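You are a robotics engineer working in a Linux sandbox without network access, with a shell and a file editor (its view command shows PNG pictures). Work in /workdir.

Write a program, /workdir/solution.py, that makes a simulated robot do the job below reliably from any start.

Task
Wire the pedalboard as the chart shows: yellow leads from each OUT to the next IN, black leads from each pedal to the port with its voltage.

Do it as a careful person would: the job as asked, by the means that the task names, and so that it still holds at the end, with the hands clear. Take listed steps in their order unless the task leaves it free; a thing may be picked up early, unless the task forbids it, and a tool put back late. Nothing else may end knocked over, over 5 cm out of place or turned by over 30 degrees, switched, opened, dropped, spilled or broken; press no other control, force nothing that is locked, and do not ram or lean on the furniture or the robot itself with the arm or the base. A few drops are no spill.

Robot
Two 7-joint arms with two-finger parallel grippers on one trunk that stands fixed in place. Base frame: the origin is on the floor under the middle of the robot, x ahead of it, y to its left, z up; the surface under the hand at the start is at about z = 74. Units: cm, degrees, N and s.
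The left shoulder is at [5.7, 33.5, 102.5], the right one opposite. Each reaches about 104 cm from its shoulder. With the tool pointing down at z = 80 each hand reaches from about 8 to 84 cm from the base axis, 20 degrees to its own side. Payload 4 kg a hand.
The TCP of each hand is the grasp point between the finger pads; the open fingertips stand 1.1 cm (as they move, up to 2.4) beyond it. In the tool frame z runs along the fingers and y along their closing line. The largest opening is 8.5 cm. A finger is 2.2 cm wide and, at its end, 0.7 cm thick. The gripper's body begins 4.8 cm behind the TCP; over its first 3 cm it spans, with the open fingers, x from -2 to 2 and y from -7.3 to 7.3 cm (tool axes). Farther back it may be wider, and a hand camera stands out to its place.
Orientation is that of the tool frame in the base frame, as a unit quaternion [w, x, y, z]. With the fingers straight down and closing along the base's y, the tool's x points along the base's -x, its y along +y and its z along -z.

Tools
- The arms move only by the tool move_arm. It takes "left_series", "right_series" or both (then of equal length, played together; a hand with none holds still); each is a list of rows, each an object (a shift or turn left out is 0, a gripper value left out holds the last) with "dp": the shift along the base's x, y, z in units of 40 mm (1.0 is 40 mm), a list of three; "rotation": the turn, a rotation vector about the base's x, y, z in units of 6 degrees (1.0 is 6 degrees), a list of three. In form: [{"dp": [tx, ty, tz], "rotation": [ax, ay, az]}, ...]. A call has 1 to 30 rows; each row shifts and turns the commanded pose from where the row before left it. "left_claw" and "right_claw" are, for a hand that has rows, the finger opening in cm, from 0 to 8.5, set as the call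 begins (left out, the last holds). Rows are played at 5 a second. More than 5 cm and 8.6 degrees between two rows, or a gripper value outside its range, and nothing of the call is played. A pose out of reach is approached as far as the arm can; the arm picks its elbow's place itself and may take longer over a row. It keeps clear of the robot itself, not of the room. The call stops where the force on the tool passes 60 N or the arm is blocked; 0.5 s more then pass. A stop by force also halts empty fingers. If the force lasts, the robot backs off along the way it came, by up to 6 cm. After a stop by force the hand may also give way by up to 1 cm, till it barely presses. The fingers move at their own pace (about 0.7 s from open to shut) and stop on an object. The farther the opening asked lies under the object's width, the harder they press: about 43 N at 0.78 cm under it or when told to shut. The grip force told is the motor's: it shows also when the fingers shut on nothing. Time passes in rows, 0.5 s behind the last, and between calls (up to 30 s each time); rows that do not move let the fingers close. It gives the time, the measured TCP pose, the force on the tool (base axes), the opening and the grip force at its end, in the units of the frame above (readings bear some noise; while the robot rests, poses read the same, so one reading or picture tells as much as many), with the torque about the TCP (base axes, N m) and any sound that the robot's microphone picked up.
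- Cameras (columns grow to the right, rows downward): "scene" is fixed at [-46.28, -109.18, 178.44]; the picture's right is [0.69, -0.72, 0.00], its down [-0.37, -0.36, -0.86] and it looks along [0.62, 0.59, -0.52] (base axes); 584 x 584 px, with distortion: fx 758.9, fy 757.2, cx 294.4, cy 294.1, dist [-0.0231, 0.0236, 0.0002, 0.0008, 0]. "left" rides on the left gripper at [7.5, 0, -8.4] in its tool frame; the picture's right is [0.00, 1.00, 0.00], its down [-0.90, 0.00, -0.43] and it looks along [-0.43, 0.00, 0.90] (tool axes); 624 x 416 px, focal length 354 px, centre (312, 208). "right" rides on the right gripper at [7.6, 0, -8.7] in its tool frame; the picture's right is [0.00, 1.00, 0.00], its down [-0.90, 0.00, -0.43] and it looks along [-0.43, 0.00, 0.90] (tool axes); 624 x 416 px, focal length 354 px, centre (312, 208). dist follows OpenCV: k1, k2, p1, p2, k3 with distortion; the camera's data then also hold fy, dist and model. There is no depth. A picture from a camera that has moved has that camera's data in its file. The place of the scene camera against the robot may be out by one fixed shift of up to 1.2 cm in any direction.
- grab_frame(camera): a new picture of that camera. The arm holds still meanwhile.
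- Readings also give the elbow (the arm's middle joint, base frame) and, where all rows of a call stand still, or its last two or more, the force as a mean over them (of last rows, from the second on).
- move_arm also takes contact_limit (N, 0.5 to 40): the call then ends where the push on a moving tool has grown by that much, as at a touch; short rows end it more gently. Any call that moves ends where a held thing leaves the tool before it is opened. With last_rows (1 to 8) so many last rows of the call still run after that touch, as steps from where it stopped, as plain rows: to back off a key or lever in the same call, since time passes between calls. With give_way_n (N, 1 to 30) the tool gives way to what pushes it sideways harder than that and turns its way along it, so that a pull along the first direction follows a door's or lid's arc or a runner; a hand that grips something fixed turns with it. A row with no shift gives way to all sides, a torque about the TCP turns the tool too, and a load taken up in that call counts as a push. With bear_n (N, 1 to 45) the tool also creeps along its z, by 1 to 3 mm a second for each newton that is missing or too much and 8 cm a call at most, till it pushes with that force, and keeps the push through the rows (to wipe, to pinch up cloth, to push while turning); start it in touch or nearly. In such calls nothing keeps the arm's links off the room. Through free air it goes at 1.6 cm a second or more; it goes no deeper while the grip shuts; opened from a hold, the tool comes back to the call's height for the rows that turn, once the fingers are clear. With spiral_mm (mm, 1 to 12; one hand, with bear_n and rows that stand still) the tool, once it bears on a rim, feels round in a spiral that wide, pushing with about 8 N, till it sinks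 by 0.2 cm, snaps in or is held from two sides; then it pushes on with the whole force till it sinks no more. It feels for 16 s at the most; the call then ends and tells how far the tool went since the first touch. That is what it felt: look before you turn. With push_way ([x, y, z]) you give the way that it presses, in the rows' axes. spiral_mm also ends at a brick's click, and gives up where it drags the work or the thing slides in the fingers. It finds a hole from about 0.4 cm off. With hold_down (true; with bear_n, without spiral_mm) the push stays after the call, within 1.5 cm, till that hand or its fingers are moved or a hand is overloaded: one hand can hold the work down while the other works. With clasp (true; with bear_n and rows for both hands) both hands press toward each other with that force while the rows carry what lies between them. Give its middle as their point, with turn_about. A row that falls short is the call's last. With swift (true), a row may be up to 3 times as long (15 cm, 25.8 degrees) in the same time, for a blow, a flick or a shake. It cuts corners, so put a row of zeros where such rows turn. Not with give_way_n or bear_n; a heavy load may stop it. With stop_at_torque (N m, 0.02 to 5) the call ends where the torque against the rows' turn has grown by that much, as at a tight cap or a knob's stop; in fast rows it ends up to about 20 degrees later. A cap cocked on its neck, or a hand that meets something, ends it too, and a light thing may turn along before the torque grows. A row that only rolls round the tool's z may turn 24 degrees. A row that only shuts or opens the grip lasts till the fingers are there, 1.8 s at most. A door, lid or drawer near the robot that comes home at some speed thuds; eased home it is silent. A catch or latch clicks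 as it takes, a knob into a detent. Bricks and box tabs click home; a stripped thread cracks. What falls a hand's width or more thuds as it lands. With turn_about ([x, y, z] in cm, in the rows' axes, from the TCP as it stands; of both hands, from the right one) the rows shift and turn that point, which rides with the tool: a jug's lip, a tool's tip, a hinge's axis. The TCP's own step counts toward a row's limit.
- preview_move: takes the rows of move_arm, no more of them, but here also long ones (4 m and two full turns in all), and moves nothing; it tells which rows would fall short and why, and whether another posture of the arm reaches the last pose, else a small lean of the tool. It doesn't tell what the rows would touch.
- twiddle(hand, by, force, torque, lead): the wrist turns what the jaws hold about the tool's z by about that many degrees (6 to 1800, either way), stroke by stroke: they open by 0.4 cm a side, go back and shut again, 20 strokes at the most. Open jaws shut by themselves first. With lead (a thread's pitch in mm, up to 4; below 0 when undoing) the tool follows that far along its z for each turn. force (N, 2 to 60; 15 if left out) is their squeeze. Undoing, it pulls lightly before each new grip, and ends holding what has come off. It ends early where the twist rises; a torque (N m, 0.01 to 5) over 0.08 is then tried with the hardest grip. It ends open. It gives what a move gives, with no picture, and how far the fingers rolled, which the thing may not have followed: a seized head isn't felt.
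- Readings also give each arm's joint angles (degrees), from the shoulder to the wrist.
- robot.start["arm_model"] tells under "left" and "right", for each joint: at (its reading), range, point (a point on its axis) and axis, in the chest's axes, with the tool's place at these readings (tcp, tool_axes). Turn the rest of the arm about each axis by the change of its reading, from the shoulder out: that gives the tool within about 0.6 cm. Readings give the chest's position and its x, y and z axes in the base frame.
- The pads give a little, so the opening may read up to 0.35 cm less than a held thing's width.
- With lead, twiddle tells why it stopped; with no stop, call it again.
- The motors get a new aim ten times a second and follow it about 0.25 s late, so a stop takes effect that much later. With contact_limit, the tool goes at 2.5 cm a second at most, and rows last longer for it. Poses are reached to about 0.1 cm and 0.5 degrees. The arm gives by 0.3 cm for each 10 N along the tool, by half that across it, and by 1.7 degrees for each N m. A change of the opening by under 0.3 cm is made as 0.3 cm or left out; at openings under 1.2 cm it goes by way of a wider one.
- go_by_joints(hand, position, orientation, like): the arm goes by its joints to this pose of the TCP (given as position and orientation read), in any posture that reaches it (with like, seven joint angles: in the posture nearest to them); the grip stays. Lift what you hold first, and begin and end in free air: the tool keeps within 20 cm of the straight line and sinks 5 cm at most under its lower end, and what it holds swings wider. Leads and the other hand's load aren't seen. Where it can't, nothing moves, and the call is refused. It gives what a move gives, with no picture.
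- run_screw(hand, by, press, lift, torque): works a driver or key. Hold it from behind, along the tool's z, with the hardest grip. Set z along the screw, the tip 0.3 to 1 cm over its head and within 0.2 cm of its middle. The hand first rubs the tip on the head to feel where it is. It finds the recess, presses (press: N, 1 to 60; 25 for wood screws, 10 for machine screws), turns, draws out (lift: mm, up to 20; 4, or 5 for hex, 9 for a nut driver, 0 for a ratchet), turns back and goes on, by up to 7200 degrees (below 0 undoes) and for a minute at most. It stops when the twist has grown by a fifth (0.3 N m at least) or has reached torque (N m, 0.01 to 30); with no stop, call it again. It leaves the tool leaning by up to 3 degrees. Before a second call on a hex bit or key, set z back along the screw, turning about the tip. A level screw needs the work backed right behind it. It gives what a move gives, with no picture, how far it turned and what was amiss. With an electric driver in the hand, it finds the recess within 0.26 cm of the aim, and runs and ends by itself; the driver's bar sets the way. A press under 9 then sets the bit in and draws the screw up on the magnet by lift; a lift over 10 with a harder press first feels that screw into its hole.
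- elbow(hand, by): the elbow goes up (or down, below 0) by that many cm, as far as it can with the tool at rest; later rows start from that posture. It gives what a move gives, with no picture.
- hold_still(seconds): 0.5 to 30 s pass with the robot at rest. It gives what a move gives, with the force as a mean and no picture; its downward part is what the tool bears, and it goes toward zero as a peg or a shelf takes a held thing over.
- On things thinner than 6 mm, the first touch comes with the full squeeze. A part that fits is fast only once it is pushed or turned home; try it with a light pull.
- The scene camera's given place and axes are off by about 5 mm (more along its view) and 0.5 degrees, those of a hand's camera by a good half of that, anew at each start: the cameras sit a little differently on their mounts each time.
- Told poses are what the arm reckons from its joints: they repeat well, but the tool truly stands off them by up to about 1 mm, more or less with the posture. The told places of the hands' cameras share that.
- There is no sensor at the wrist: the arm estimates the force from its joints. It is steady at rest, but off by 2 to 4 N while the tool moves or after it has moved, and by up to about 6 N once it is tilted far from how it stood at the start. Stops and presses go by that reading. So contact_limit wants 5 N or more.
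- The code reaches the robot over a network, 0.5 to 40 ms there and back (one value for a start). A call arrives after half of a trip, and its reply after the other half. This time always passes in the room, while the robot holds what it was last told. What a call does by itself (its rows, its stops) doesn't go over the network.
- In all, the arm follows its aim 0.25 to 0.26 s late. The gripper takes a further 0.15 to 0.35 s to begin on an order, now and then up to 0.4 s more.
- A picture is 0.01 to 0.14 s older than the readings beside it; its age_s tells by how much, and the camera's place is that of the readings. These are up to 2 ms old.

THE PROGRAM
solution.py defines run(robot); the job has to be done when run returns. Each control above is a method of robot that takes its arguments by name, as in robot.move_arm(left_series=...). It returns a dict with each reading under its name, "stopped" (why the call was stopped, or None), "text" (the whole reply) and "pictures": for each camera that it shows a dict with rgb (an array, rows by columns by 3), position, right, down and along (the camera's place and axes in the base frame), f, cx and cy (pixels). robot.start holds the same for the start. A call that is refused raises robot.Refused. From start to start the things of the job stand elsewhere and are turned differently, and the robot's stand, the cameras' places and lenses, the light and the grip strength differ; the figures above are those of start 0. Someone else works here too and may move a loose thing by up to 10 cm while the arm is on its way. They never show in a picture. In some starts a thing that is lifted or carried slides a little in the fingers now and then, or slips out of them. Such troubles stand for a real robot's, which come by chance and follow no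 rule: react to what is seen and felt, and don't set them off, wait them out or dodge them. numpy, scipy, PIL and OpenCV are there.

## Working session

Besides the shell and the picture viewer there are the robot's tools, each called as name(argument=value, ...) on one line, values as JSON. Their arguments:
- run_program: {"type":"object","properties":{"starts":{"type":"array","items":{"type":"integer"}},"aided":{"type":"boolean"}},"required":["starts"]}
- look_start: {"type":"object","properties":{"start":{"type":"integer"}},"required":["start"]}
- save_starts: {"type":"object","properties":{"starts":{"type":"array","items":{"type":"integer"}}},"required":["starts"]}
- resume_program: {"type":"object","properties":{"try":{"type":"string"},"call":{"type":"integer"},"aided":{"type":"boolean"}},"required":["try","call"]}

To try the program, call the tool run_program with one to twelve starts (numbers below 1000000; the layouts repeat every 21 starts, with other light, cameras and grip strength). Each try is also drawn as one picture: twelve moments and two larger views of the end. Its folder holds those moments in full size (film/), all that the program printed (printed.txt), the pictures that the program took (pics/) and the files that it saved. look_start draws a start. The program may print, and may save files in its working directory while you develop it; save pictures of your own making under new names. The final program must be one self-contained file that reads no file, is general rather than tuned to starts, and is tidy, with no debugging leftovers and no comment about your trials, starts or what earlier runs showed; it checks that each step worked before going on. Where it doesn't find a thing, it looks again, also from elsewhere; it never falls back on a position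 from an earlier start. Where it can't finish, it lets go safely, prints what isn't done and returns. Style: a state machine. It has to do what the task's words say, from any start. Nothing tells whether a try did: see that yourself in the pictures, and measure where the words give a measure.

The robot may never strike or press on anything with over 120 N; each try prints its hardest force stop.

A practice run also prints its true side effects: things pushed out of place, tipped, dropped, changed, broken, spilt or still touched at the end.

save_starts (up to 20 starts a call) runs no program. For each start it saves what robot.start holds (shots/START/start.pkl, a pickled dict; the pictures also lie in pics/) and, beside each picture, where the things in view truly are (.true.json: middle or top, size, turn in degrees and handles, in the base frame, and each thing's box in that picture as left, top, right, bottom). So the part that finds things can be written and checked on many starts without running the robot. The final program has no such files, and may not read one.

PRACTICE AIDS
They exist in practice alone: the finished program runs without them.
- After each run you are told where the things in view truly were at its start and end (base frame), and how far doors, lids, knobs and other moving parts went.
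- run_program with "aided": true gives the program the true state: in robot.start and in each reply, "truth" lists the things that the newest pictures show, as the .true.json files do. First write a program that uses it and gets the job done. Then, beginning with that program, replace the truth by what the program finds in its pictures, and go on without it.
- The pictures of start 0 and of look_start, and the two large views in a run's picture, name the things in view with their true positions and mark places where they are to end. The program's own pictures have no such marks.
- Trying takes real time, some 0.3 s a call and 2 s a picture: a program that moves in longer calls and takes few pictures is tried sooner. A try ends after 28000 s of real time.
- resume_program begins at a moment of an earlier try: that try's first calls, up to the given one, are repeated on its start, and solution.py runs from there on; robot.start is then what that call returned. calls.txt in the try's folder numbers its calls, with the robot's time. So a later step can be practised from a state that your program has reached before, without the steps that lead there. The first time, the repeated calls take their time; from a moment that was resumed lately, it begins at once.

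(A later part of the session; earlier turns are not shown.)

```bash
cd /workdir && cat src/e_leads.py
```

```text
# ---------------------------------------------------------------- the leads

BODY, RELIEF = 3.1, 1.0             # lengths of a plug's body and of the sleeve behind it


@dataclass(frozen=True)
class Kind:
    """A kind of lead."""
    name: str
    tip: float                      # length of the metal tip
    radius: float
    sleeve_radius: float
    cable_radius: float
    cable_length: float


PATCH = Kind("yellow", 3.0, 0.7, 0.48, 0.27, 28.5)
POWER = Kind("black", 0.9, 0.55, 0.38, 0.175, 32.8)
KINDS = (PATCH, POWER)


@dataclass(frozen=True, eq=False)
class Piece:
    """A short straight piece of a lead's cable; match tells how well it was seen."""
    kind: Kind
    middle: np.ndarray
    yaw: float
    pitch: float = 0.0
    match: float = 1.0

    EXTENT = (-1.6, 1.6)            # how far along it pictures are compared

    @property
    def radius(self):
        return self.kind.cable_radius

    @property
    def cylinders(self):
        """Radius, back and front of each coloured part."""
        return [(self.radius, -9.0, 9.0)]

    @cached_property
    def axis(self):
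        return heading(self.yaw, self.pitch)

    def at(self, ahead):
        return self.middle + np.multiply.outer(ahead, self.axis)

    def surroundings(self, step):
        """Distances along and across it at which pictures are compared."""
        width = self.radius + 0.6
        return [values.ravel() for values in np.meshgrid(np.arange(*self.EXTENT, step),
                                                         np.linspace(-width, width, round(2 * width / step) + 1))]

    def render(self, eye, rays, blur):
        """How much of each ray from an eye it covers."""
        offset, slope = eye - self.middle, rays @ self.axis
        sine = np.sqrt(np.maximum(1 - slope ** 2, 1e-4))
        aside = np.abs(rays @ np.cross(self.axis, offset)) / sine
        along = (offset @ self.axis - (rays @ offset) * slope) / sine ** 2
        depth = -np.inf
        for radius, back, front in self.cylinders:
            bulge = np.sqrt(np.maximum(radius ** 2 - aside ** 2, 1e-4)) * np.abs(slope)
            depth = np.maximum(depth, np.minimum(radius - aside, np.minimum(front - along, along - back) * sine + bulge))
        return 0.5 + 0.5 * np.tanh(depth / blur)


@dataclass(frozen=True, eq=False)
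class Plug(Piece):
    """A plug, by the middle of its body; socket is where it is seated, if anywhere."""
    socket: Socket = None

    EXTENT = (-3.3, 2.7)

    @classmethod
    def seated(cls, kind, socket):
        return cls(kind, socket.mouth - BODY / 2 * INWARD, 0.0, socket=socket)

    @property
    def radius(self):
        return self.kind.radius

    @property
    def cylinders(self):
        return [(self.radius, -BODY / 2, BODY / 2), (self.kind.sleeve_radius - 0.04, -BODY / 2 - RELIEF / 2, 0.0),
                (self.kind.sleeve_radius - 0.11, -BODY / 2 - RELIEF, 0.0), (self.kind.cable_radius, -9.0, 0.0)]

    @property
    def tip(self):
        return self.at(BODY / 2 + self.kind.tip)

    @property
    def rear(self):
        return self.at(-BODY / 2 - RELIEF)


@dataclass(eq=False)
class Lead:
    """A cable's course, in steps of 1 cm from its first plug to its second; an unseen plug has no match."""
    kind: Kind
    plugs: list
    course: np.ndarray

    @property
    def sockets(self):
        return {plug.socket for plug in self.plugs} - {None}

    @cached_property
    def beads(self):
        """Balls that make up the lead: rows of u, v, h and radius."""
        kind, cable = self.kind, np.vstack([self.course, (self.course[1:] + self.course[:-1]) / 2])
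        parts = [(cable, kind.cable_radius)]
        for plug in self.plugs:
            parts += [(plug.at(np.linspace(-1.3, 1.3, 6)), kind.radius), (plug.at(np.array([-2.0])), kind.sleeve_radius),
                      (np.linspace(plug.at(1.8), plug.tip, 5), 0.3)]
        return np.vstack([np.insert(points, 3, radius, axis=1) for points, radius in parts])

    def far_plug(self, plug):
        return self.plugs[plug is self.plugs[0]]

    def pieces(self, plug):
        """What a hand might take to move a plug: pairs of a piece and how far it is behind that plug."""
        course = self.course if plug is self.plugs[0] else self.course[::-1]
        pieces = [(Piece(self.kind, course[step], bearing(course[step - 1] - course[step + 1])), step + BODY / 2 + RELIEF)
                  for step in range(2, len(course) - 2, 2)]
        far = self.far_plug(plug)
        return pieces + [(end, gap(end.middle, plug.middle)) for end in (plug, far) if end.match and not end.socket]


# ---------------------------------------------------------------- seeing the leads

BLIND_COST = 0.8                    # for a cm of cable that a picture can't show


def likeness(model, seen, weight, across):
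    """How well what is seen (last axis) correlates with a model; something along one flank is partly forgiven."""
    best = 0.0
    for flank, price in ((0.0, 0.0), (1.0, 0.07), (-1.0, 0.07)):
        share = weight * ((across * flank <= 0) | (model > 0.5))
        share = share / (share.sum(-1, keepdims=True) + 1e-6)
        a, b = (values - (share * values).sum(-1, keepdims=True) for values in (model, seen))
        spread = np.sqrt((share * a * a).sum(-1) * ((share * b * b).sum(-1) + 0.002) + 1e-9)
        best = np.maximum(best, (share * a * b).sum(-1) / spread - price)
    return best * ((weight * model).sum(-1) > 0.65 * model.sum())


class TopView:
    """A picture laid flat on the table, with maps of how much each spot looks like each kind of lead."""
    HEIGHT = 0.4

    def __init__(self, picture, board, middle, half_size, cell=0.1):
        self.picture, self.cell = picture, cell
        self.corner = np.array([middle[0] - half_size[0], middle[1] - half_size[1], self.HEIGHT])
        self.points = grid(self.corner, cell * INWARD, cell * LEFTWARD, *(int(2 * half / cell) for half in half_size))
        rgb = picture.sample(picture.rgb, self.points) + 1.0
        hidden = np.zeros(rgb.shape[:2], np.uint8)
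        for low, high in board.boxes:
            corners = self.flatten(np.array(list(itertools.product(*zip(low, high)))))
            cv2.fillConvexPoly(hidden, cv2.convexHull(self.cells(corners).round().astype(np.int32)), 1)
        valid = picture.shows(self.points) & (board.margin(self.points) > 0.3) & (hidden == 0)
        bare = np.where(valid[..., None], rgb, np.median(rgb[valid], axis=0) if valid.any() else 1.0)
        bare = cv2.resize(bare, None, fx=cell / 0.4, fy=cell / 0.4, interpolation=cv2.INTER_AREA)
        bare = cv2.medianBlur(np.clip(bare, 1, 255).astype(np.uint8), 15).astype(np.float32)
        red, _, blue = np.moveaxis(rgb / cv2.resize(cv2.blur(bare, (5, 5)), rgb.shape[1::-1]), -1, 0)
        self.valid = valid.astype(np.float32)
        self.maps = {PATCH: np.clip((red - blue) / np.maximum(red, 0.55) / 0.7, 0, 1) * self.valid,
                     POWER: np.clip((0.9 - np.maximum(red, blue)) / 0.6, 0, 1) * self.valid}

    def flatten(self, points, height=HEIGHT):
        """Where the camera's rays through points reach a height."""
        eye = self.picture.eye
        return eye + (points - eye) * (eye[2] - np.asarray(height))[..., None] / np.maximum(eye[2] - points[..., 2:], 1.0)

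    def cells(self, points):
        return ((points[..., :2] - self.corner[:2]) / self.cell)[..., ::-1]

    def read(self, image, points, outside=0.0):
        """A map's values at flat points, given in rows and columns."""
        return cv2.remap(image, self.cells(points).astype(np.float32), None, cv2.INTER_LINEAR,
                         borderMode=cv2.BORDER_CONSTANT, borderValue=outside)

    def search(self, guess, alongs, asides, turns):
        """The best match of a piece among its shifts and turns, taken to lie on the table."""
        along, across = guess.surroundings(0.2)
        model = replace(guess, middle=np.zeros(3), yaw=0.0, pitch=0.0).render(
            100 * UP, unit(np.stack([along, across, np.full_like(along, -100)], -1)), 0.15)
        ahead, aside, yaws = (values.ravel() for values in np.meshgrid(alongs, asides, guess.yaw + np.asarray(turns)))
        forward, sideways = heading(yaws), heading(yaws + 90.0)
        middles = self.flatten(guess.middle) + ahead[:, None] * forward + aside[:, None] * sideways
        points = middles[:, None] + along[:, None] * forward[:, None] + across[:, None] * sideways[:, None]
        match = likeness(model, self.read(self.maps[guess.kind], points), self.read(self.valid, points), across)
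        best = np.argmax(match - 0.01 * (ahead ** 2 + aside ** 2))
        return replace(guess, middle=self.flatten(middles[best], guess.radius), yaw=yaws[best], pitch=0.0, match=match[best])

    def plugs(self, kind):
        """What looks like loose plugs of a kind, best first."""
        thick = cv2.GaussianBlur(self.maps[kind], (0, 0), 0.4 / self.cell)
        peaks = (thick > 0.5) & (thick == cv2.dilate(thick, np.ones((int(1.2 / self.cell) | 1,) * 2, np.uint8)))
        found, kept = [], []
        for spot in self.points[peaks][np.argsort(-thick[peaks])[:40]]:
            if not any(gap(spot, self.flatten(plug.middle)) < 1.6 and plug.match > 0.92 for plug in found):
                plug = self.search(Plug(kind, spot, 0.0), np.arange(-1.2, 1.3, 0.4), (-0.3, 0.0, 0.3), range(-180, 180, 10))
                if plug.match > 0.6:
                    found.append(fit_piece(plug, [self], lying=True))
        for plug in sorted(found, key=lambda plug: -plug.match):
            if plug.match > 0.7 and not any(overlap(plug, better) for better in kept):
                kept.append(plug)
        return kept

    def trace(self, plug):
        """Smooth ways along the cable from a plug: for each cm the places, bearings, costs and parents."""
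        kind = plug.kind
        sight = np.maximum(self.maps[kind] / (0.7 if kind is PATCH else 0.55), 0.6 * self.maps[KINDS[kind is PATCH]])
        miss = np.where(self.valid, 3.0 * (1 - np.minimum(sight, 1)) ** 2, BLIND_COST).astype(np.float32)
        turns, asides = np.arange(-30.0, 31.0, 6.0), np.linspace(-0.6, 0.6, 7)
        places = self.flatten(plug.rear) + asides[:, None] * heading(plug.yaw + 90.0)
        steps = [(places, np.full(7, plug.yaw + 180.0), (asides / 0.4) ** 2, None)]
        for _ in range(int(kind.cable_length) + 8):
            places, bearings, costs, _ = steps[-1]
            bearings = bearings[:, None] + turns
            ahead = heading(bearings)
            costs = costs[:, None] + (turns / 22.0) ** 2 + sum(
                self.read(miss, places[:, None] + share * ahead, BLIND_COST) for share in (0.5, 1.0)) / 2
            places, bearings, costs = (places[:, None] + ahead).reshape(-1, 3), bearings.ravel(), costs.ravel()
            order = np.argsort(costs)
            cells = np.floor(np.column_stack([places[order, :2] / 0.25, bearings[order] / 12.0])) @ [1e6, 1e3, 1.0]
            best = order[np.sort(np.unique(cells, return_index=True)[1])[:400]]
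            steps.append((places[best], bearings[best], costs[best], best // len(turns)))
        return steps

    def course(self, steps, step, index, plugs):
        """The traced way that ends at a step's state, raised where it runs up to seated plugs."""
        points = []
        for places, _, _, parents in steps[step::-1]:
            points.append(places[index])
            index = index if parents is None else parents[index]
        rise = np.zeros(step + 1)
        for plug, away in zip(plugs, (np.arange(step + 1.0), np.arange(step, -1.0, -1))):
            rise = np.maximum(rise, bool(plug.socket) * np.cos(np.minimum(away, 16.0) * np.pi / 32) ** 2)
        radius = plugs[0].kind.cable_radius
        return self.flatten(np.array(points[::-1]), radius + rise * (SOCKET_H - radius))


def overlap(a, b):
    """Whether two plugs are the same thing seen twice."""
    return gap(a.at(np.array([-1.0, 0.0, 1.0]))[:, None], b.at(np.array([-1.0, 0.0, 1.0]))).min() < 0.8


def fit_piece(guess, views, lying=False):
    """The piece's pose that best explains the views; a lying piece is taken to be flat on the table."""
    if lying:
        guess = replace(guess, middle=views[0].flatten(guess.middle, guess.radius), pitch=0.0)
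    along, across = guess.surroundings(1.2 * views[0].cell)
    around = guess.at(along) + across[:, None] * heading(guess.yaw + 90.0)
    patches = [(view, unit(around - view.picture.eye), view.read(view.maps[guess.kind], view.flatten(around)[None])[0],
                view.read(view.valid, view.flatten(around)[None])[0]) for view in views]

    def pose(values):
        rise, pitch = (0.0, 0.0) if lying else values[4:]
        return replace(guess, middle=guess.middle + [values[1], values[2], rise], yaw=guess.yaw + 10 * values[3],
                       pitch=guess.pitch + 10 * pitch)

    def misfit(values):
        piece = pose(values)
        return np.concatenate([*(((1 + values[0]) * piece.render(view.picture.eye, rays, 1.4 * view.cell) - seen) * weight
                                 for view, rays, seen, weight in patches), 0.1 * values])

    fitted = pose(least_squares(misfit, np.zeros(4 if lying else 6), loss="cauchy", f_scale=0.3, max_nfev=12).x)
    return replace(fitted, match=min(likeness(fitted.render(view.picture.eye, rays, 1.4 * view.cell), seen, weight, across)
                                     for view, rays, seen, weight in patches))


def triangulate(views, pieces):
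    """A piece that was found flat in each of two views, at the height where both agree."""
    heights = np.arange(pieces[0].radius, 7.0, 0.1)
    first, second = (view.flatten(piece.middle, heights) for view, piece in zip(views, pieces))
    best = np.abs((first - second) @ heading(pieces[1].yaw + 90.0)).argmin()
    return replace(pieces[1], middle=second[best])


def join(view, steps, start, end):
    """The cheapest traced way from one plug to another: its cost, step and state."""
    seated = bool(start.socket) + bool(end.socket)
    length, spread = start.kind.cable_length + 1.5 * seated, 1.2 + seated
    goal, best = view.flatten(end.rear), (np.inf, 0, 0)
    for step in range(int(length - 3 * spread), len(steps)):
        places, bearings, costs, _ = steps[step]
        offset = goal - places
        ahead = np.clip(offset @ end.axis, -0.5, 0.5)
        total = (costs + (gap(offset, ahead[:, None] * end.axis) / (0.5 if end.socket else 0.35)) ** 2
                 + (wrap(bearings - end.yaw) / 25.0) ** 2 + ((step + ahead - length) / spread) ** 2)
        best = min(best, (total.min(), step, total.argmin()))
    return best


def find_leads(views, kind, seated, partners):
    """The leads of a kind; seated lists the sockets that hold its plugs, partners those meant to share a lead."""
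    sightings = [(plug.match - 0.004 * gap(plug.middle, view.picture.eye), plug)
                 for view in views for plug in view.plugs(kind)]
    plugs = [Plug.seated(kind, socket) for socket in seated]
    for _, plug in sorted(sightings, key=lambda sighting: -sighting[0]):
        if len(plugs) < 9 and not any(overlap(plug, known) for known in plugs):
            plugs.append(plug)
    traces = {(plug, view): view.trace(plug) for plug in plugs for view in views if view.picture.shows(plug.rear)}

    def worth(plug):
        return 30.0 if plug.socket else 20.0 + 80.0 * (plug.match - 0.9)

    options = []
    for a, b in itertools.combinations(plugs, 2):
        ways = [(*join(view, steps, start, end), view, start, end)
                for (plug, view), steps in traces.items() for start, end in ((a, b), (b, a)) if plug is start]
        if ways:
            cost, step, index, view, start, end = min(ways, key=lambda way: way[0])
            cost -= worth(a) + worth(b) + 12.0 * ({a.socket, b.socket} in partners)
            options.append((cost, Lead(kind, [start, end], view.course(traces[start, view], step, index, [start, end]))))
    for (plug, view), steps in traces.items():
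        step = int(kind.cable_length)
        course = view.course(steps, step, 0, [plug])
        yaw = bearing(course[-1] - course[-3])
        unseen = Plug(kind, course[-1] + (RELIEF + BODY / 2) * heading(yaw), yaw, match=0.0)
        options.append((steps[step][2][0] + 6.0 - worth(plug), Lead(kind, [plug, unseen], course)))
    options = sorted((option for option in options if option[0] < 0), key=lambda option: option[0])[:30]
    best_cost, best = 0.0, []
    for chosen in itertools.chain.from_iterable(itertools.combinations(options, count) for count in (1, 2, 3)):
        used = [plug for _, lead in chosen for plug in lead.plugs]
        cost = sum(cost for cost, _ in chosen)
        if cost < best_cost and len(set(used)) == len(used):
            best_cost, best = cost, [lead for _, lead in chosen]
    return best
```

```bash
cd /workdir && cat src/f_plan.py; cat dev/spy.py; cat tmp/lg.py tmp/mm.py tmp/dat.py
```

```text
# ---------------------------------------------------------------- holding and carrying

FINGERTIP, FINGER_HALF_WIDTH = 2.38, 1.1    # beyond the TCP with the fingers nearly shut; across their closing line
TABLE_GAP = 0.08                    # left under the fingertips
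BITE = 0.65                         # the most that the fingertips reach past a piece's axis
CARRY_H, LAY_H = 6.0, 1.5


def hand_gap(pose, opening, points):
    """How far points are from the hand and its camera."""
    local = (points - pose.place) @ pose.axes
    x, y, z = np.abs(local[:, 0]), np.abs(local[:, 1]), local[:, 2]
    half = opening / 2
    thickness = np.interp(z, [-7.8, -6.6, -2.0, -1.4], [3.75, 2.0, 2.0, FINGER_HALF_WIDTH])
    width = np.interp(z, [-10.0, -8.4, -6.6, -2.7, -1.4, FINGERTIP],
                      [3.75, 5.0, 6.3 + 0.12 * opening, half + 3.1, half + 1.4, half + 0.8])
    outside = np.linalg.norm(np.maximum([x - thickness, y - width, z - FINGERTIP], 0.0), axis=0)
    return np.minimum(outside, np.linalg.norm(local - CAMERA_PLACE, axis=1) - 3.2)


@dataclass(frozen=True, eq=False)
class Hold:
    """How a hand takes a piece: tilt is the hand's when the piece is level; a half turn puts the camera ahead of it."""
    hand: str
    piece: Piece
    tilt: float
    turn: float = 0.0
    roll: float = 0.0

    @property
    def opening(self):
        return max(2 * self.piece.radius + 0.9, 1.4)

    @cached_property
    def lean(self):
        pitch = -self.piece.pitch if self.turn else self.piece.pitch
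        return Pose(np.zeros(3), self.piece.yaw + self.turn, self.tilt + pitch, self.roll)

    @cached_property
    def bite(self):
        """How far the fingertips' middle can get past the piece's axis."""
        _, tilt, roll = np.abs(np.sin(np.radians(self.lean.angles)))
        lowest = FINGER_HALF_WIDTH * tilt + (self.opening / 2 + 0.75) * roll
        return min(self.piece.middle[2] - lowest - TABLE_GAP, BITE)

    @cached_property
    def pose(self):
        nip = self.piece.at(-0.15) + self.bite * replace(self.lean, tilt=0.0).axes[:, 2]
        return self.lean.shifted(nip - FINGERTIP * self.lean.axes[:, 2])

    def backed_off(self, distance):
        return self.pose.shifted(distance * (0.2 * UP - 0.8 * self.pose.axes[:, 2]))

    def carrying(self, middle, yaw):
        """The hand's pose that has the piece level at a place."""
        lean = Pose(np.zeros(3), yaw + self.turn, self.tilt)
        return lean.shifted(middle - lean.axes @ ((self.piece.middle - self.pose.place) @ self.pose.axes))


@dataclass(frozen=True, eq=False)
class Move:
    """A piece taken and carried through stations (place, yaw): into a socket, or to be laid down at the last."""
    hold: Hold
    stations: list
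    socket: Socket = None

    def taking(self, piece):
        return replace(self, hold=replace(self.hold, piece=piece))

    def looks(self, arms):
        """Two poses from which the hand sees the piece, the first from the side."""
        pose = self.hold.pose
        side = np.sign((arms.shoulder(self.hold.hand) - pose.place) @ pose.axes[:, 1]) * pose.axes[:, 1]
        return [self.hold.backed_off(13.0).shifted(7.0 * side), self.hold.backed_off(7.0)]

    def route(self):
        """The hand's poses from the lift on."""
        lift = self.hold.pose.shifted(max(CARRY_H - self.hold.piece.middle[2], 0.0) * UP)
        return [lift] * bool(self.stations) + [self.hold.carrying(*station) for station in self.stations]

    def plugged(self, short=0.0):
        """The hand's pose with the plug so far short of being home."""
        return self.hold.carrying(self.socket.mouth - (BODY / 2 + short) * INWARD, 0.0)

    def laid_down(self):
        return self.hold.carrying(lifted(self.stations[-1][0], LAY_H), self.stations[-1][1])


def trail(tail, *places):
    """Where a stiff lead's far end comes to lie when its other end is drawn straight from place to place."""
    length = gap(tail, places[0])[..., None]
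    for start, goal in zip(places, places[1:]):
        way, rod = unit(lifted(goal - start, 0.0) + 1e-6 * INWARD), unit(lifted(tail - start, 0.0))
        behind = -(rod * way).sum(-1, keepdims=True)
        angle = 2 * np.arctan(np.tan(np.arccos(np.clip(behind, -1, 1)) / 2) * np.exp(-gap(goal, start)[..., None] / length))
        tail = goal + length * (np.sin(angle) * unit(rod + behind * way) - np.cos(angle) * way)
    return tail


# ---------------------------------------------------------------- planning

@dataclass(frozen=True)
class Link:
    """Two sockets that one lead is to join."""
    kind: Kind
    left: Socket
    right: Socket

    def __str__(self):
        return f"{self.kind.name} lead between {self.left} and {self.right}"

    @property
    def sockets(self):
        return {self.left, self.right}

    @property
    def middle(self):
        return (self.left.v + self.right.v) / 2

    @property
    def span(self):
        return self.left.v - self.right.v

    @property
    def half_width(self):
        """Of the part of the table that its loop will cover."""
        return max(self.span / 2 + 1.5, 5.5)

    def covers(self, lead):
        """Whether its loop would come to lie over a lead."""
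        depth = BODY + RELIEF + min(2 * self.kind.cable_length / math.pi - self.span / 2, 13.0) + 1.5
        return bool(((lead.beads[:, 0] > -depth) & (np.abs(lead.beads[:, 1] - self.middle) < self.half_width)).any())


def list_links(sockets, chain):
    """The links in working order: the widest patch link, then from left to right, so that no loop traps a lead."""
    ends = [(PATCH, sockets[a, "OUT"], sockets[b, "IN"]) for a, b in zip(chain, chain[1:])]
    ends += [(POWER, sockets[pedal, "power"], sockets[SUPPLY, sockets[pedal, "power"].label]) for pedal in PEDALS]
    links = [Link(kind, *sorted(pair, key=lambda socket: -socket.v)) for kind, *pair in ends]
    first = max(links, key=lambda link: link.span * (link.kind is PATCH))
    return sorted(links, key=lambda link: (link is not first, -link.middle))


SEAT_TILTS = (12.0, 20.0, 28.0)
RELAY_LEANS = [(tilt, 0.0) for tilt in (0.0, 12.0, -12.0, 24.0, -24.0, -34.0, -44.0)] + [(0.0, 12.0), (0.0, -12.0)]
RELAY_COST = 10.0                   # of a move that seats nothing


class Planner:
    """Proposes moves for the leads as they were last seen; costs are in rough units of trouble."""

    def __init__(self, arms, board, leads, setbacks):
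        self.arms, self.board, self.leads, self.setbacks = arms, board, leads, setbacks

    def moves(self, links, tidy):
        """Moves that bring on the first of the open links, best first; with tidy, other leads make way first."""
        link, shares = links[0], self.share_out(links)
        in_the_way = [(self.way_out(lead, links[:links.index(later)]), lead) for later, lead in shares.items()
                      if tidy and later is not link and not lead.sockets and link.covers(lead)]
        for (shift, limit), lead in sorted(in_the_way, key=lambda entry: abs(entry[0][0])):
            if shift:
                yield from self.ranked(self.parkings(lead, math.copysign(1.0, shift), limit), 5)
        if link in shares:
            lead = shares[link]
            plug, socket, side = self.next_plug(lead, link)
            yield from self.ranked([*self.seatings(lead, plug, socket, side), *self.stagings(lead, plug, socket, side)], 20)

    def ranked(self, options, count):
        """The cheapest few moves that keep clear of the boxes and within reach."""
        moves = (move for cost, move in sorted(options, key=lambda option: option[0]) if cost < np.inf)
        return itertools.islice(filter(self.is_clear, moves), count)

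    def path(self, move):
        end = move.plugged() if move.socket else move.laid_down()
        return [*move.looks(self.arms), move.hold.pose, *move.route(), end]

    def is_clear(self, move):
        path = self.path(move)
        poses = (a.toward(b, share) for a, b in zip(path, path[1:]) for share in (0.0, 0.25, 0.5, 0.75, 1.0))
        return all(self.arms.within_reach(move.hold.hand, pose)
                   and hand_gap(pose, move.hold.opening, self.board.skin).min() > 0.3 for pose in poses)

    def share_out(self, links):
        """Which lead is to make each link: the one that is in it, else so that the leads move least."""
        shares = {link: lead for link in links for lead in self.leads if lead.sockets & link.sockets}

        def effort(link, lead):
            shift, _ = self.way_out(lead, links[:links.index(link)])
            return abs(shift) + RELAY_COST * bool(shift) + 0.005 * (lead.course[:, 1].mean() - link.middle) ** 2

        for kind in KINDS:
            free = [lead for lead in self.leads if lead.kind is kind and not lead.sockets]
            wanting = [link for link in links if link.kind is kind and link not in shares][:len(free)]
            shares.update(zip(wanting, min(itertools.permutations(free, len(wanting)),
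                                           key=lambda order: sum(map(effort, wanting, order)))))
        return shares

    def way_out(self, lead, links):
        """How far left a lead must go to be out from under the loops of some links, and past which v."""
        if not any(link.covers(lead) for link in links):
            return 0.0, None
        left = max(link.middle + link.half_width for link in links)
        right = min(link.middle - link.half_width for link in links)
        length, along = gap(*(plug.tip for plug in lead.plugs)), lead.beads[:, 1]
        ways = [(left - along.min(), left)] * bool(left + length < self.board.left + 1.0)
        ways += [(right - along.max(), right)] * bool(right - length > self.board.right - 1.0)
        return min(ways, key=lambda way: abs(way[0]), default=(0.0, None))

    @staticmethod
    def next_plug(lead, link):
        """The plug to seat next, its socket and the side that this is on; a first plug pulls its lead along."""
        if lead.sockets:
            plug, side = next(plug for plug in lead.plugs if not plug.socket), 1.0 if link.right in lead.sockets else -1.0
        else:
            side = math.copysign(1.0, link.middle - lead.course[:, 1].mean())
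            plug = max(lead.plugs, key=lambda plug: side * plug.middle[1])
        return plug, link.left if side > 0 else link.right, side

    def others(self, lead):
        return np.vstack([[99.0, 0.0, 0.0, 0.0], *(own.beads for own in self.leads if own is not lead)])

    def trouble(self, hold, lead, socket=None):
        """The cost of a hold: endless if it can't be taken, high if other cables are in the fingers' way."""
        if (not self.arms.within_reach(hold.hand, hold.pose) or self.board.margin(hold.piece.middle) < 0.8
                or hand_gap(hold.pose, hold.opening, self.board.skin).min() < 0.4):
            return np.inf
        beads = self.others(lead)
        room = min((hand_gap(pose, hold.opening, beads[:, :3]) - beads[:, 3]).min()
                   for pose in (hold.pose, hold.backed_off(2.0), hold.backed_off(4.0)))
        cost = np.interp(room, [-0.15, 0.1, 0.6], [40.0, 6.0, 0.0]) + np.interp(abs(hold.pose.yaw), [100, 170], [0, 6])
        for failed in self.setbacks:
            alike = (failed.hold.hand, failed.hold.tilt) == (hold.hand, hold.tilt)
            cost += (6.0 + 2.0 * alike) * (gap(failed.hold.piece.middle, hold.piece.middle) < 2.5)
            cost += 2.0 * (alike and socket is not None and failed.socket == socket)
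        return cost

    def crowding(self, lead, heads, tails):
        """The cost of laying a lead straight from each head to each tail."""
        beads, shares = self.others(lead), np.linspace(-0.05, 1.05, 23)
        points = heads[:, None] + shares[:, None] * (tails - heads)[:, None]
        room, nearest = cKDTree(beads[:, :2]).query(points[..., :2])
        weight = np.interp(shares, [0.05, 0.1, 0.9, 0.95], [4.0, 0.3, 0.3, 2.0]) + 1.0 * (beads[nearest, 3] > 0.5)
        cost = (weight * np.maximum(1.0 - room / 3.5, 0.0) ** 2).sum(1)
        for ends, weight in ((heads, 2.0), (tails, 1.0)):
            to_boxes = np.minimum(self.board.clearance(lifted(ends, 6.5)), self.board.clearance(lifted(ends, 14.0)) - 1.5)
            cost += weight * (np.maximum(7.0 - to_boxes, 0.0) + 2.0 * np.maximum(3.5 - self.board.margin(ends), 0.0))
        return cost

    def lanes(self):
        return np.arange(self.board.front + 3.0, -6.0, 1.5)

    def seatings(self, lead, plug, socket, side):
        """Ways to carry a plug straight into its socket."""
        if not plug.match:
            return
        start, yaw = lifted(plug.middle, CARRY_H), wrap(plug.yaw, 90.0 * side)
        ready = socket.mouth - (BODY / 2 + plug.kind.tip + 1.5) * INWARD
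        approach = [(lifted(ready, CARRY_H) - 1.5 * INWARD, 0.0), (ready, 0.0)]
        way = side * (socket.v - start[1])
        routes = []
        if lead.sockets or way < 8.0:
            routes.append((0.0, [(np.array([-12.0, (start[1] + socket.v) / 2, CARRY_H]), yaw / 2)] + approach))
        else:
            for lane in self.lanes():
                stations = [(np.array([lane, v, CARRY_H]), 90.0 * side)
                            for v in (start[1] + side * min(way - 7.0, 10.0), socket.v - side * 7.0)] + approach
                tail = trail(lead.far_plug(plug).middle, start, *(place for place, _ in stations[:3]))
                head = np.array([-12.0, socket.v, 0.0])
                routes.append((0.3 * self.crowding(lead, head[None], tail[None])[0] + 0.1 * abs(lane + 14.0), stations))
        least = min(cost for cost, _ in routes)
        for hand, tilt in itertools.product(HANDS, SEAT_TILTS):
            hold = Hold(hand, replace(plug, yaw=yaw), tilt)
            trouble = self.trouble(hold, lead, socket) + 0.15 * (tilt - SEAT_TILTS[0])
            for cost, stations in routes:
                yield trouble + min(cost - least, 5.0), Move(hold, stations, socket)

    def stagings(self, lead, plug, socket, side):
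        """Ways to lay a plug where one hand can take it and seat it."""
        def shortfall(spots, yaws, _):
            reached = np.zeros(len(spots), bool)
            for hand, tilt in itertools.product(HANDS, SEAT_TILTS[:2]):
                if self.arms.slack(hand, socket.mouth + 2.0 * (UP - INWARD), heading(0.0, tilt - 90.0)) > 2.0:
                    reached |= self.arms.slack(hand, lifted(spots, 2.5), heading(yaws, tilt - 90.0)) > 4.0
            return RELAY_COST + ~reached * (10.0 + 0.5 * np.abs(spots[:, 1] - socket.v))

        return self.relays(lead, plug, side, shortfall)

    def parkings(self, lead, side, limit):
        """Ways to pull a lead by its outer end until all of it is on one side of a limit."""
        plug = max(lead.plugs, key=lambda plug: side * plug.middle[1])
        overhang = BODY / 2 + plug.kind.tip + 1.5
        return self.relays(lead, plug, side, lambda _, __, tails: 3.0 * np.maximum(side * (limit - tails[:, 1]) + overhang, 0))

    def relays(self, lead, plug, side, shortfall):
        """Ways to lay a plug down elsewhere, held by itself or its cable; shortfall rates the places."""
        along = np.arange(self.board.right + 3.0, self.board.left - 2.0, 1.5)
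        spots = np.stack(np.meshgrid(self.lanes(), along, CARRY_H), -1).reshape(-1, 3)
        start, far = lifted(plug.middle, CARRY_H), lead.far_plug(plug)
        shifts = spots - start
        shortcut = np.maximum(np.abs(shifts[:, 1:2]) - 12.0, 0.0) * np.sign(shifts[:, 1:2]) * LEFTWARD
        if far.socket:
            tails = np.tile([-10.0, far.socket.v + 3.0 * side, 0.0], (len(spots), 1))
            slack = lead.kind.cable_length - gap(spots, tails)
            costs = np.where((slack > 4.5) & (slack < 14.0), 0.5 * slack - 2.0, np.inf)
        else:
            tails = trail(far.middle, start, spots - shortcut, spots)
            costs = 0.6 * np.maximum(-side * shifts[:, 1], 0.0)
        yaws = wrap(bearing(spots - tails), 90.0 * side)
        costs = costs + shortfall(spots, yaws, tails) + self.crowding(lead, spots, tails) + 0.05 * gap(spots, start)
        costs[np.abs(yaws - 90.0 * side) > 60.0] = np.inf
        for piece, behind in lead.pieces(plug):
            flipped = behind > 0 and isinstance(piece, Plug)
            piece = replace(piece, yaw=wrap(piece.yaw, 90.0 * side * (-1 if flipped else 1)))
            straight = yaws if behind < 8.0 or far.socket else np.full(len(spots), 90.0 * side)
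            facing, places = straight - 180.0 * side * flipped, spots - behind * heading(straight)
            inside = np.where((self.board.margin(places) > 1.5) & (gap(places, piece.middle) > 3.0), costs, np.inf)
            for hand, half_turn, (tilt, roll) in itertools.product(HANDS, (0.0, 180.0), RELAY_LEANS):
                hold = Hold(hand, piece, tilt, -math.copysign(half_turn, piece.yaw), roll)
                trouble = self.trouble(hold, lead) if isinstance(piece, Plug) or not roll else np.inf
                if trouble < np.inf:
                    reached = self.arms.slack(hand, lifted(places, 3.0), heading(facing + hold.turn, tilt - 90.0)) > 2.5
                    best = np.where(reached, inside, np.inf).argmin()
                    stations = [(places[best] - shortcut[best], facing[best]), (places[best], facing[best])]
                    awkward = (0.06 * abs(tilt) + 0.3 * abs(roll)) * (1 + bool(behind)) + bool(half_turn) + 0.5 * behind
                    yield (inside[best] if reached[best] else np.inf) + trouble + awkward, Move(hold, stations)

import pickle as _pickle, time as _time, traceback as _tb
_LOG = open('log.txt', 'a', buffering=1)
def log(*a): print(*a, file=_LOG)
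np.set_printoptions(suppress=True, linewidth=250, precision=2)
class Spy:
    """Development wrapper: logs calls and saves pictures."""
    def __init__(s, robot):
        s.r = robot; s.start = robot.start; s.Refused = robot.Refused; s.n = 0; s.c = 0; s.last = dict(robot.start); s.arms = None; s.tag = ''
    def __getattr__(s, name):
        def call(**kw):
            try: rep = getattr(s.r, name)(**kw)
            except s.Refused as e: log('   REFUSED', name, str(e)[:200]); s.c += 1; raise
            s.c += 1
            if name == 'preview_move':
                if 'fall short' in rep['text']: log('   #%d preview:' % s.c, rep['text'][:230].replace('\n', ' '))
                return rep
            s.last.update(rep)
            if name == 'grab_frame':
                cam = kw['camera']; d = dict(rep['pictures'][cam]); d.update(cam=cam, tag=s.tag, call=s.c, truth=rep.get('truth'), reading={k: v for k, v in s.last.items() if k.startswith(('left_', 'right_'))})
                if s.arms and cam != 'scene':
                    f = s.arms.frames[cam]; d.update(frame=(f.origin.copy(), f.yaw), mount=s.arms.mounts[cam].copy())
                _pickle.dump(d, open('p%03d.pkl' % s.n, 'wb')); log('   #%d pic %d %s %s' % (s.c, s.n, cam, s.tag), [l for l in rep['text'].split('\n') if l.startswith('heard')] or ''); s.n += 1
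                return rep
            out = '   #%d t=%.1f %s' % (s.c, rep['time'], name[:4])
            for h in HANDS:
                if h + '_series' in kw or kw.get('hand') == h:
                    w, x, y, z = rep[h + '_orientation']; f = s.arms.frames[h]
                    p = Pose.of(f.local(rep[h + '_position']), f.axes @ Rotation.from_quat([x, y, z, w]).as_matrix())
                    out += ' %s%s %s op%.2f F%s q%s' % (h[0], p.place.round(2), p.angles.round().astype(int), rep[h + '_opening'], np.round(np.array(rep[h + '_force']) @ f.axes.T).astype(int), np.round(rep[h + '_joint angles']).astype(int))
            extra = [l for l in rep['text'].split('\n') if 'joints allow' not in l and not l.startswith(('left_', 'right_', 'chest', 'time', 'stopped', 'stops so far'))]
            log('   ' + ' '.join(out.split()).replace('[ ', '['), {k: v for k, v in kw.items() if k in ('contact_limit', 'bear_n', 'by')} or '', ('STOP ' + rep['stopped'])[:150] if rep['stopped'] else '', extra or '')
            return rep
        return call
def _pc(p): return '%s(%s y%.0f p%.0f m%.2f)' % (type(p).__name__ if not getattr(p, 'socket', None) else str(p.socket), ' '.join('%.2f' % x for x in p.middle), p.yaw, p.pitch, p.match)
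def _mv(m): return '%s %s %s tilt%.0f turn%.0f roll%.0f -> %s %s' % (m.hold.hand, m.hold.piece.kind.name, _pc(m.hold.piece), m.hold.tilt, m.hold.turn, m.hold.roll, m.socket or 'lay', ' '.join('(%.0f %.0f y%.0f)' % (p[0], p[1], y) for p, y in m.stations))
def _dump(job):
    P = lambda p: dict(kind=p.kind.name, middle=p.middle, yaw=p.yaw, pitch=p.pitch, match=p.match, socket=p.socket and (p.socket.box, p.socket.label))
    return dict(sockets={k: (s.label, s.v) for k, s in job.sockets.items()} if job.sockets else None, edges=job.board and (job.board.front, job.board.left, job.board.right), seated=[(s.box, s.label) for s in job.seated],
                leads=job.planner and [dict(plugs=[P(p) for p in l.plugs], course=l.course) for l in job.planner.leads], frames={h: (f.origin, f.yaw) for h, f in job.arms.frames.items()}, mounts=job.arms.mounts,
                shoulders=job.arms.shoulders, n=job.arms.robot.n, call=job.arms.robot.c, tried=[job.links.index(l) for l in job.tried])
class DevJob(Job):
    surveys = 0
    def step(self, state):
        spy = self.arms.robot; spy.tag = state.name; nb = len(self.setbacks); t = _time.process_time()
        if state in (State.INSERT, State.CARRY) and self.move.socket and DEV_PICS: self.arms.picture(self.move.hold.hand)
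        if _time.time() - T0 > DEV_LIMIT and state is State.PLAN: log('TIME LIMIT'); print('DEV TIME LIMIT'); return State.FINISH
        nxt = super().step(state)
        log('%s -> %s cpu %.1f %s' % (state.name, nxt.name, _time.process_time() - t, 'SETBACK' if len(self.setbacks) > nb else ''))
        if state is State.READ_SOCKETS and self.sockets: log('sockets', [(s.label, round(float(s.v), 2)) for s in self.sockets.values()], self.arms.frames, self.arms.mounts)
        if state is State.SURVEY and self.planner:
            log('S%d edges %s ok=%s' % (self.surveys, np.round([self.board.front, self.board.left, self.board.right], 1), self.is_as_expected(self.planner.leads)))
            for l in self.planner.leads:
                if len(l.sockets) < 2: log('     ', l.kind.name, *map(_pc, l.plugs))
            _pickle.dump(_dump(self), open('s%03d.pkl' % self.surveys, 'wb')); self.surveys += 1
        if state is State.PLAN and nxt is State.LOOK: log('MOVE %d' % len(self.tried), _mv(self.move))
        if state is State.LOOK: log('   seen', _pc(self.move.hold.piece))
        return nxt
DEV_PICS, DEV_LIMIT, T0 = True, 1500, _time.time()
def run(robot):
    spy = Spy(robot); job = DevJob(spy); spy.arms = job.arms
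    try: job.run()
    except Exception: log(_tb.format_exc()); print(_tb.format_exc()[-600:])
    print('moves', len(job.tried), 'setbacks', len(job.setbacks), 'seated', len(job.seated), 'sim %.0f' % spy.last['time'], 'wall %.0f' % (_time.time() - T0))
import sys,re
# lg.py run [brief|ins|from-to move]
run=sys.argv[1]; mode=sys.argv[2] if len(sys.argv)>2 else 'brief'
L=open(f'/workdir/runs/{run}/log.txt').read().split('\n')
def clean(l,q=False):
    l=re.sub(r'"(left|right) joints allow[^"]*",? ?','',l).replace('[]','').replace('the commanded pose','cmd').replace('the force on the tool changed by as much as was asked','touch')
    l=re.sub(r'; cmd.*?(\[|$)',r' \1',l)
    return (l if q else re.sub(r' q\[[^]]*\]','',l))[:250].rstrip()
if mode=='brief':
    for i,l in enumerate(L):
        if l.startswith(('MOVE','Trace','TIME')) or 'SETBACK' in l or 'ok=False' in l or 'REFUSED' in l or 'preview' in l or 'pop' in l or ('STOP' in l and 'contact_limit' not in l): print(clean(l).split(' (')[0] if l.startswith('MOVE') and 'lay' not in l else clean(l)[:170])
elif mode=='ins':
    for l in L:
        if l.startswith('MOVE'): mv=l
        if l.startswith('   seen'): seen=l
        if 'bear_n' in l: print(mv.split(' (')[0][:8],mv.split('-> ')[1].split(' (')[0],seen.split('(')[1],clean(l))
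else:
    a,b=(map(int,mode.split('-'))) if '-' in mode else (int(mode),)*2; on=False
    for l in L:
        if l.startswith('MOVE'): on=a<=int(l.split()[1])<=b
        if on and not(' -> ' in l and 'cpu' in l and 'SETBACK' not in l): print(clean(l,len(sys.argv)>3))
import sys,pickle,cv2,numpy as np
# usage: mm.py cols scale run:idx,idx ...
cols=int(sys.argv[1]); sc=float(sys.argv[2]); ims=[]
for a in sys.argv[3:]:
    run,idx=a.split(':')
    for i in idx.split(','):
        d=pickle.load(open(f'runs/{run}/p{int(i):03d}.pkl','rb')); im=np.ascontiguousarray(d['rgb'][:,:,::-1])
        if d['cam']!='scene': im=cv2.rotate(im,cv2.ROTATE_180)
        else: im=cv2.resize(im[97:486],(624,416))
        im=cv2.resize(im,None,fx=sc,fy=sc,interpolation=cv2.INTER_CUBIC if sc>1 else cv2.INTER_AREA)
        cv2.putText(im,run.split('start')[-1]+':'+i+' '+d['cam'][0]+' '+str(d.get('tag','')),(5,18),0,.55,(255,0,255),2); ims.append(im)
while len(ims)%cols: ims.append(np.zeros_like(ims[0]))
cv2.imwrite('tmp/v.png',np.vstack([np.hstack(ims[i:i+cols]) for i in range(0,len(ims),cols)]))
import sys; sys.path.insert(0,'/workdir/dev'); import build; S=build.load()
import pickle,glob,numpy as np,cv2
np.set_printoptions(suppress=True,linewidth=200,precision=2)
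def raw(run,i): return pickle.load(open(f'/workdir/runs/{run}/p{i:03d}.pkl','rb'))
def pic(d):
    if d['cam']=='scene': return None
    p=S.Picture(d['cam'],d,d['reading'][d['cam']+'_opening'],S.Frame(*d['frame']),d['mount']); p.d=d; return p
def pics(run,tag=None):
    D=[pickle.load(open(f,'rb')) for f in sorted(glob.glob(f'/workdir/runs/{run}/p[0-9]*.pkl'))]
    return [pic(d) for d in D if d['cam']!='scene' and (tag is None or d['tag']==tag)]
R8=['008_start%d'%s for s in (1,4,6,9,11,14,15,17)]
def calpics(run,tag):
    F,M=pickle.load(open(f'/workdir/runs/{run}/cal.pkl','rb')); P=pics(run,tag)
    for p in P: p.frame=S.Frame(*F[p.hand]); p.locate(p.frame,M[p.hand])
    return P
def board():
    V=dict(zip([(p,l) for p in S.PEDALS[:2] for l in('IN','power','OUT')]+[('grey',l) for l in('9V','18V','12V')]+[('green',l) for l in('IN','power','OUT')]+[('brown','IN')],[28.9,25.8,22.7,16.9,13.8,10.7,3.8,0,-3.8,-10.7,-13.8,-16.9,-24.2]))
    return S.Board({k:S.Socket(k[0],k[1],v) for k,v in V.items()})
def draw(view,leads,extra=()):
    im=(view.picture.sample(view.picture.rgb,view.points)*np.where(view.valid,1,.6)[...,None]).astype(np.uint8).copy()
    C=lambda p:tuple(int(x) for x in view.cells(view.flatten(np.asarray(p,float))).round())
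    for p in extra: cv2.circle(im,C(p.middle),4,(255,255,255),1)
    for i,l in enumerate(leads):
        col=[(255,0,0),(0,160,0),(0,0,255)][i%3]
        for a,b in zip(l.course,l.course[1:]): cv2.line(im,C(a),C(b),col,1)
        for p in l.plugs: cv2.line(im,C(p.rear),C(p.tip),col,1); cv2.circle(im,C(p.tip),3,col,-1)
    return np.ascontiguousarray(im[::-1,::-1])
def truth_plugs(p):
    out=[]
    for t in p.d['truth'] or []:
        if 'plug' in t['name']: out.append((S.PATCH if 'patch' in t['name'] else S.POWER,np.array(t['centre']),t['yaw']+90,t['tilt']))
    return out
```

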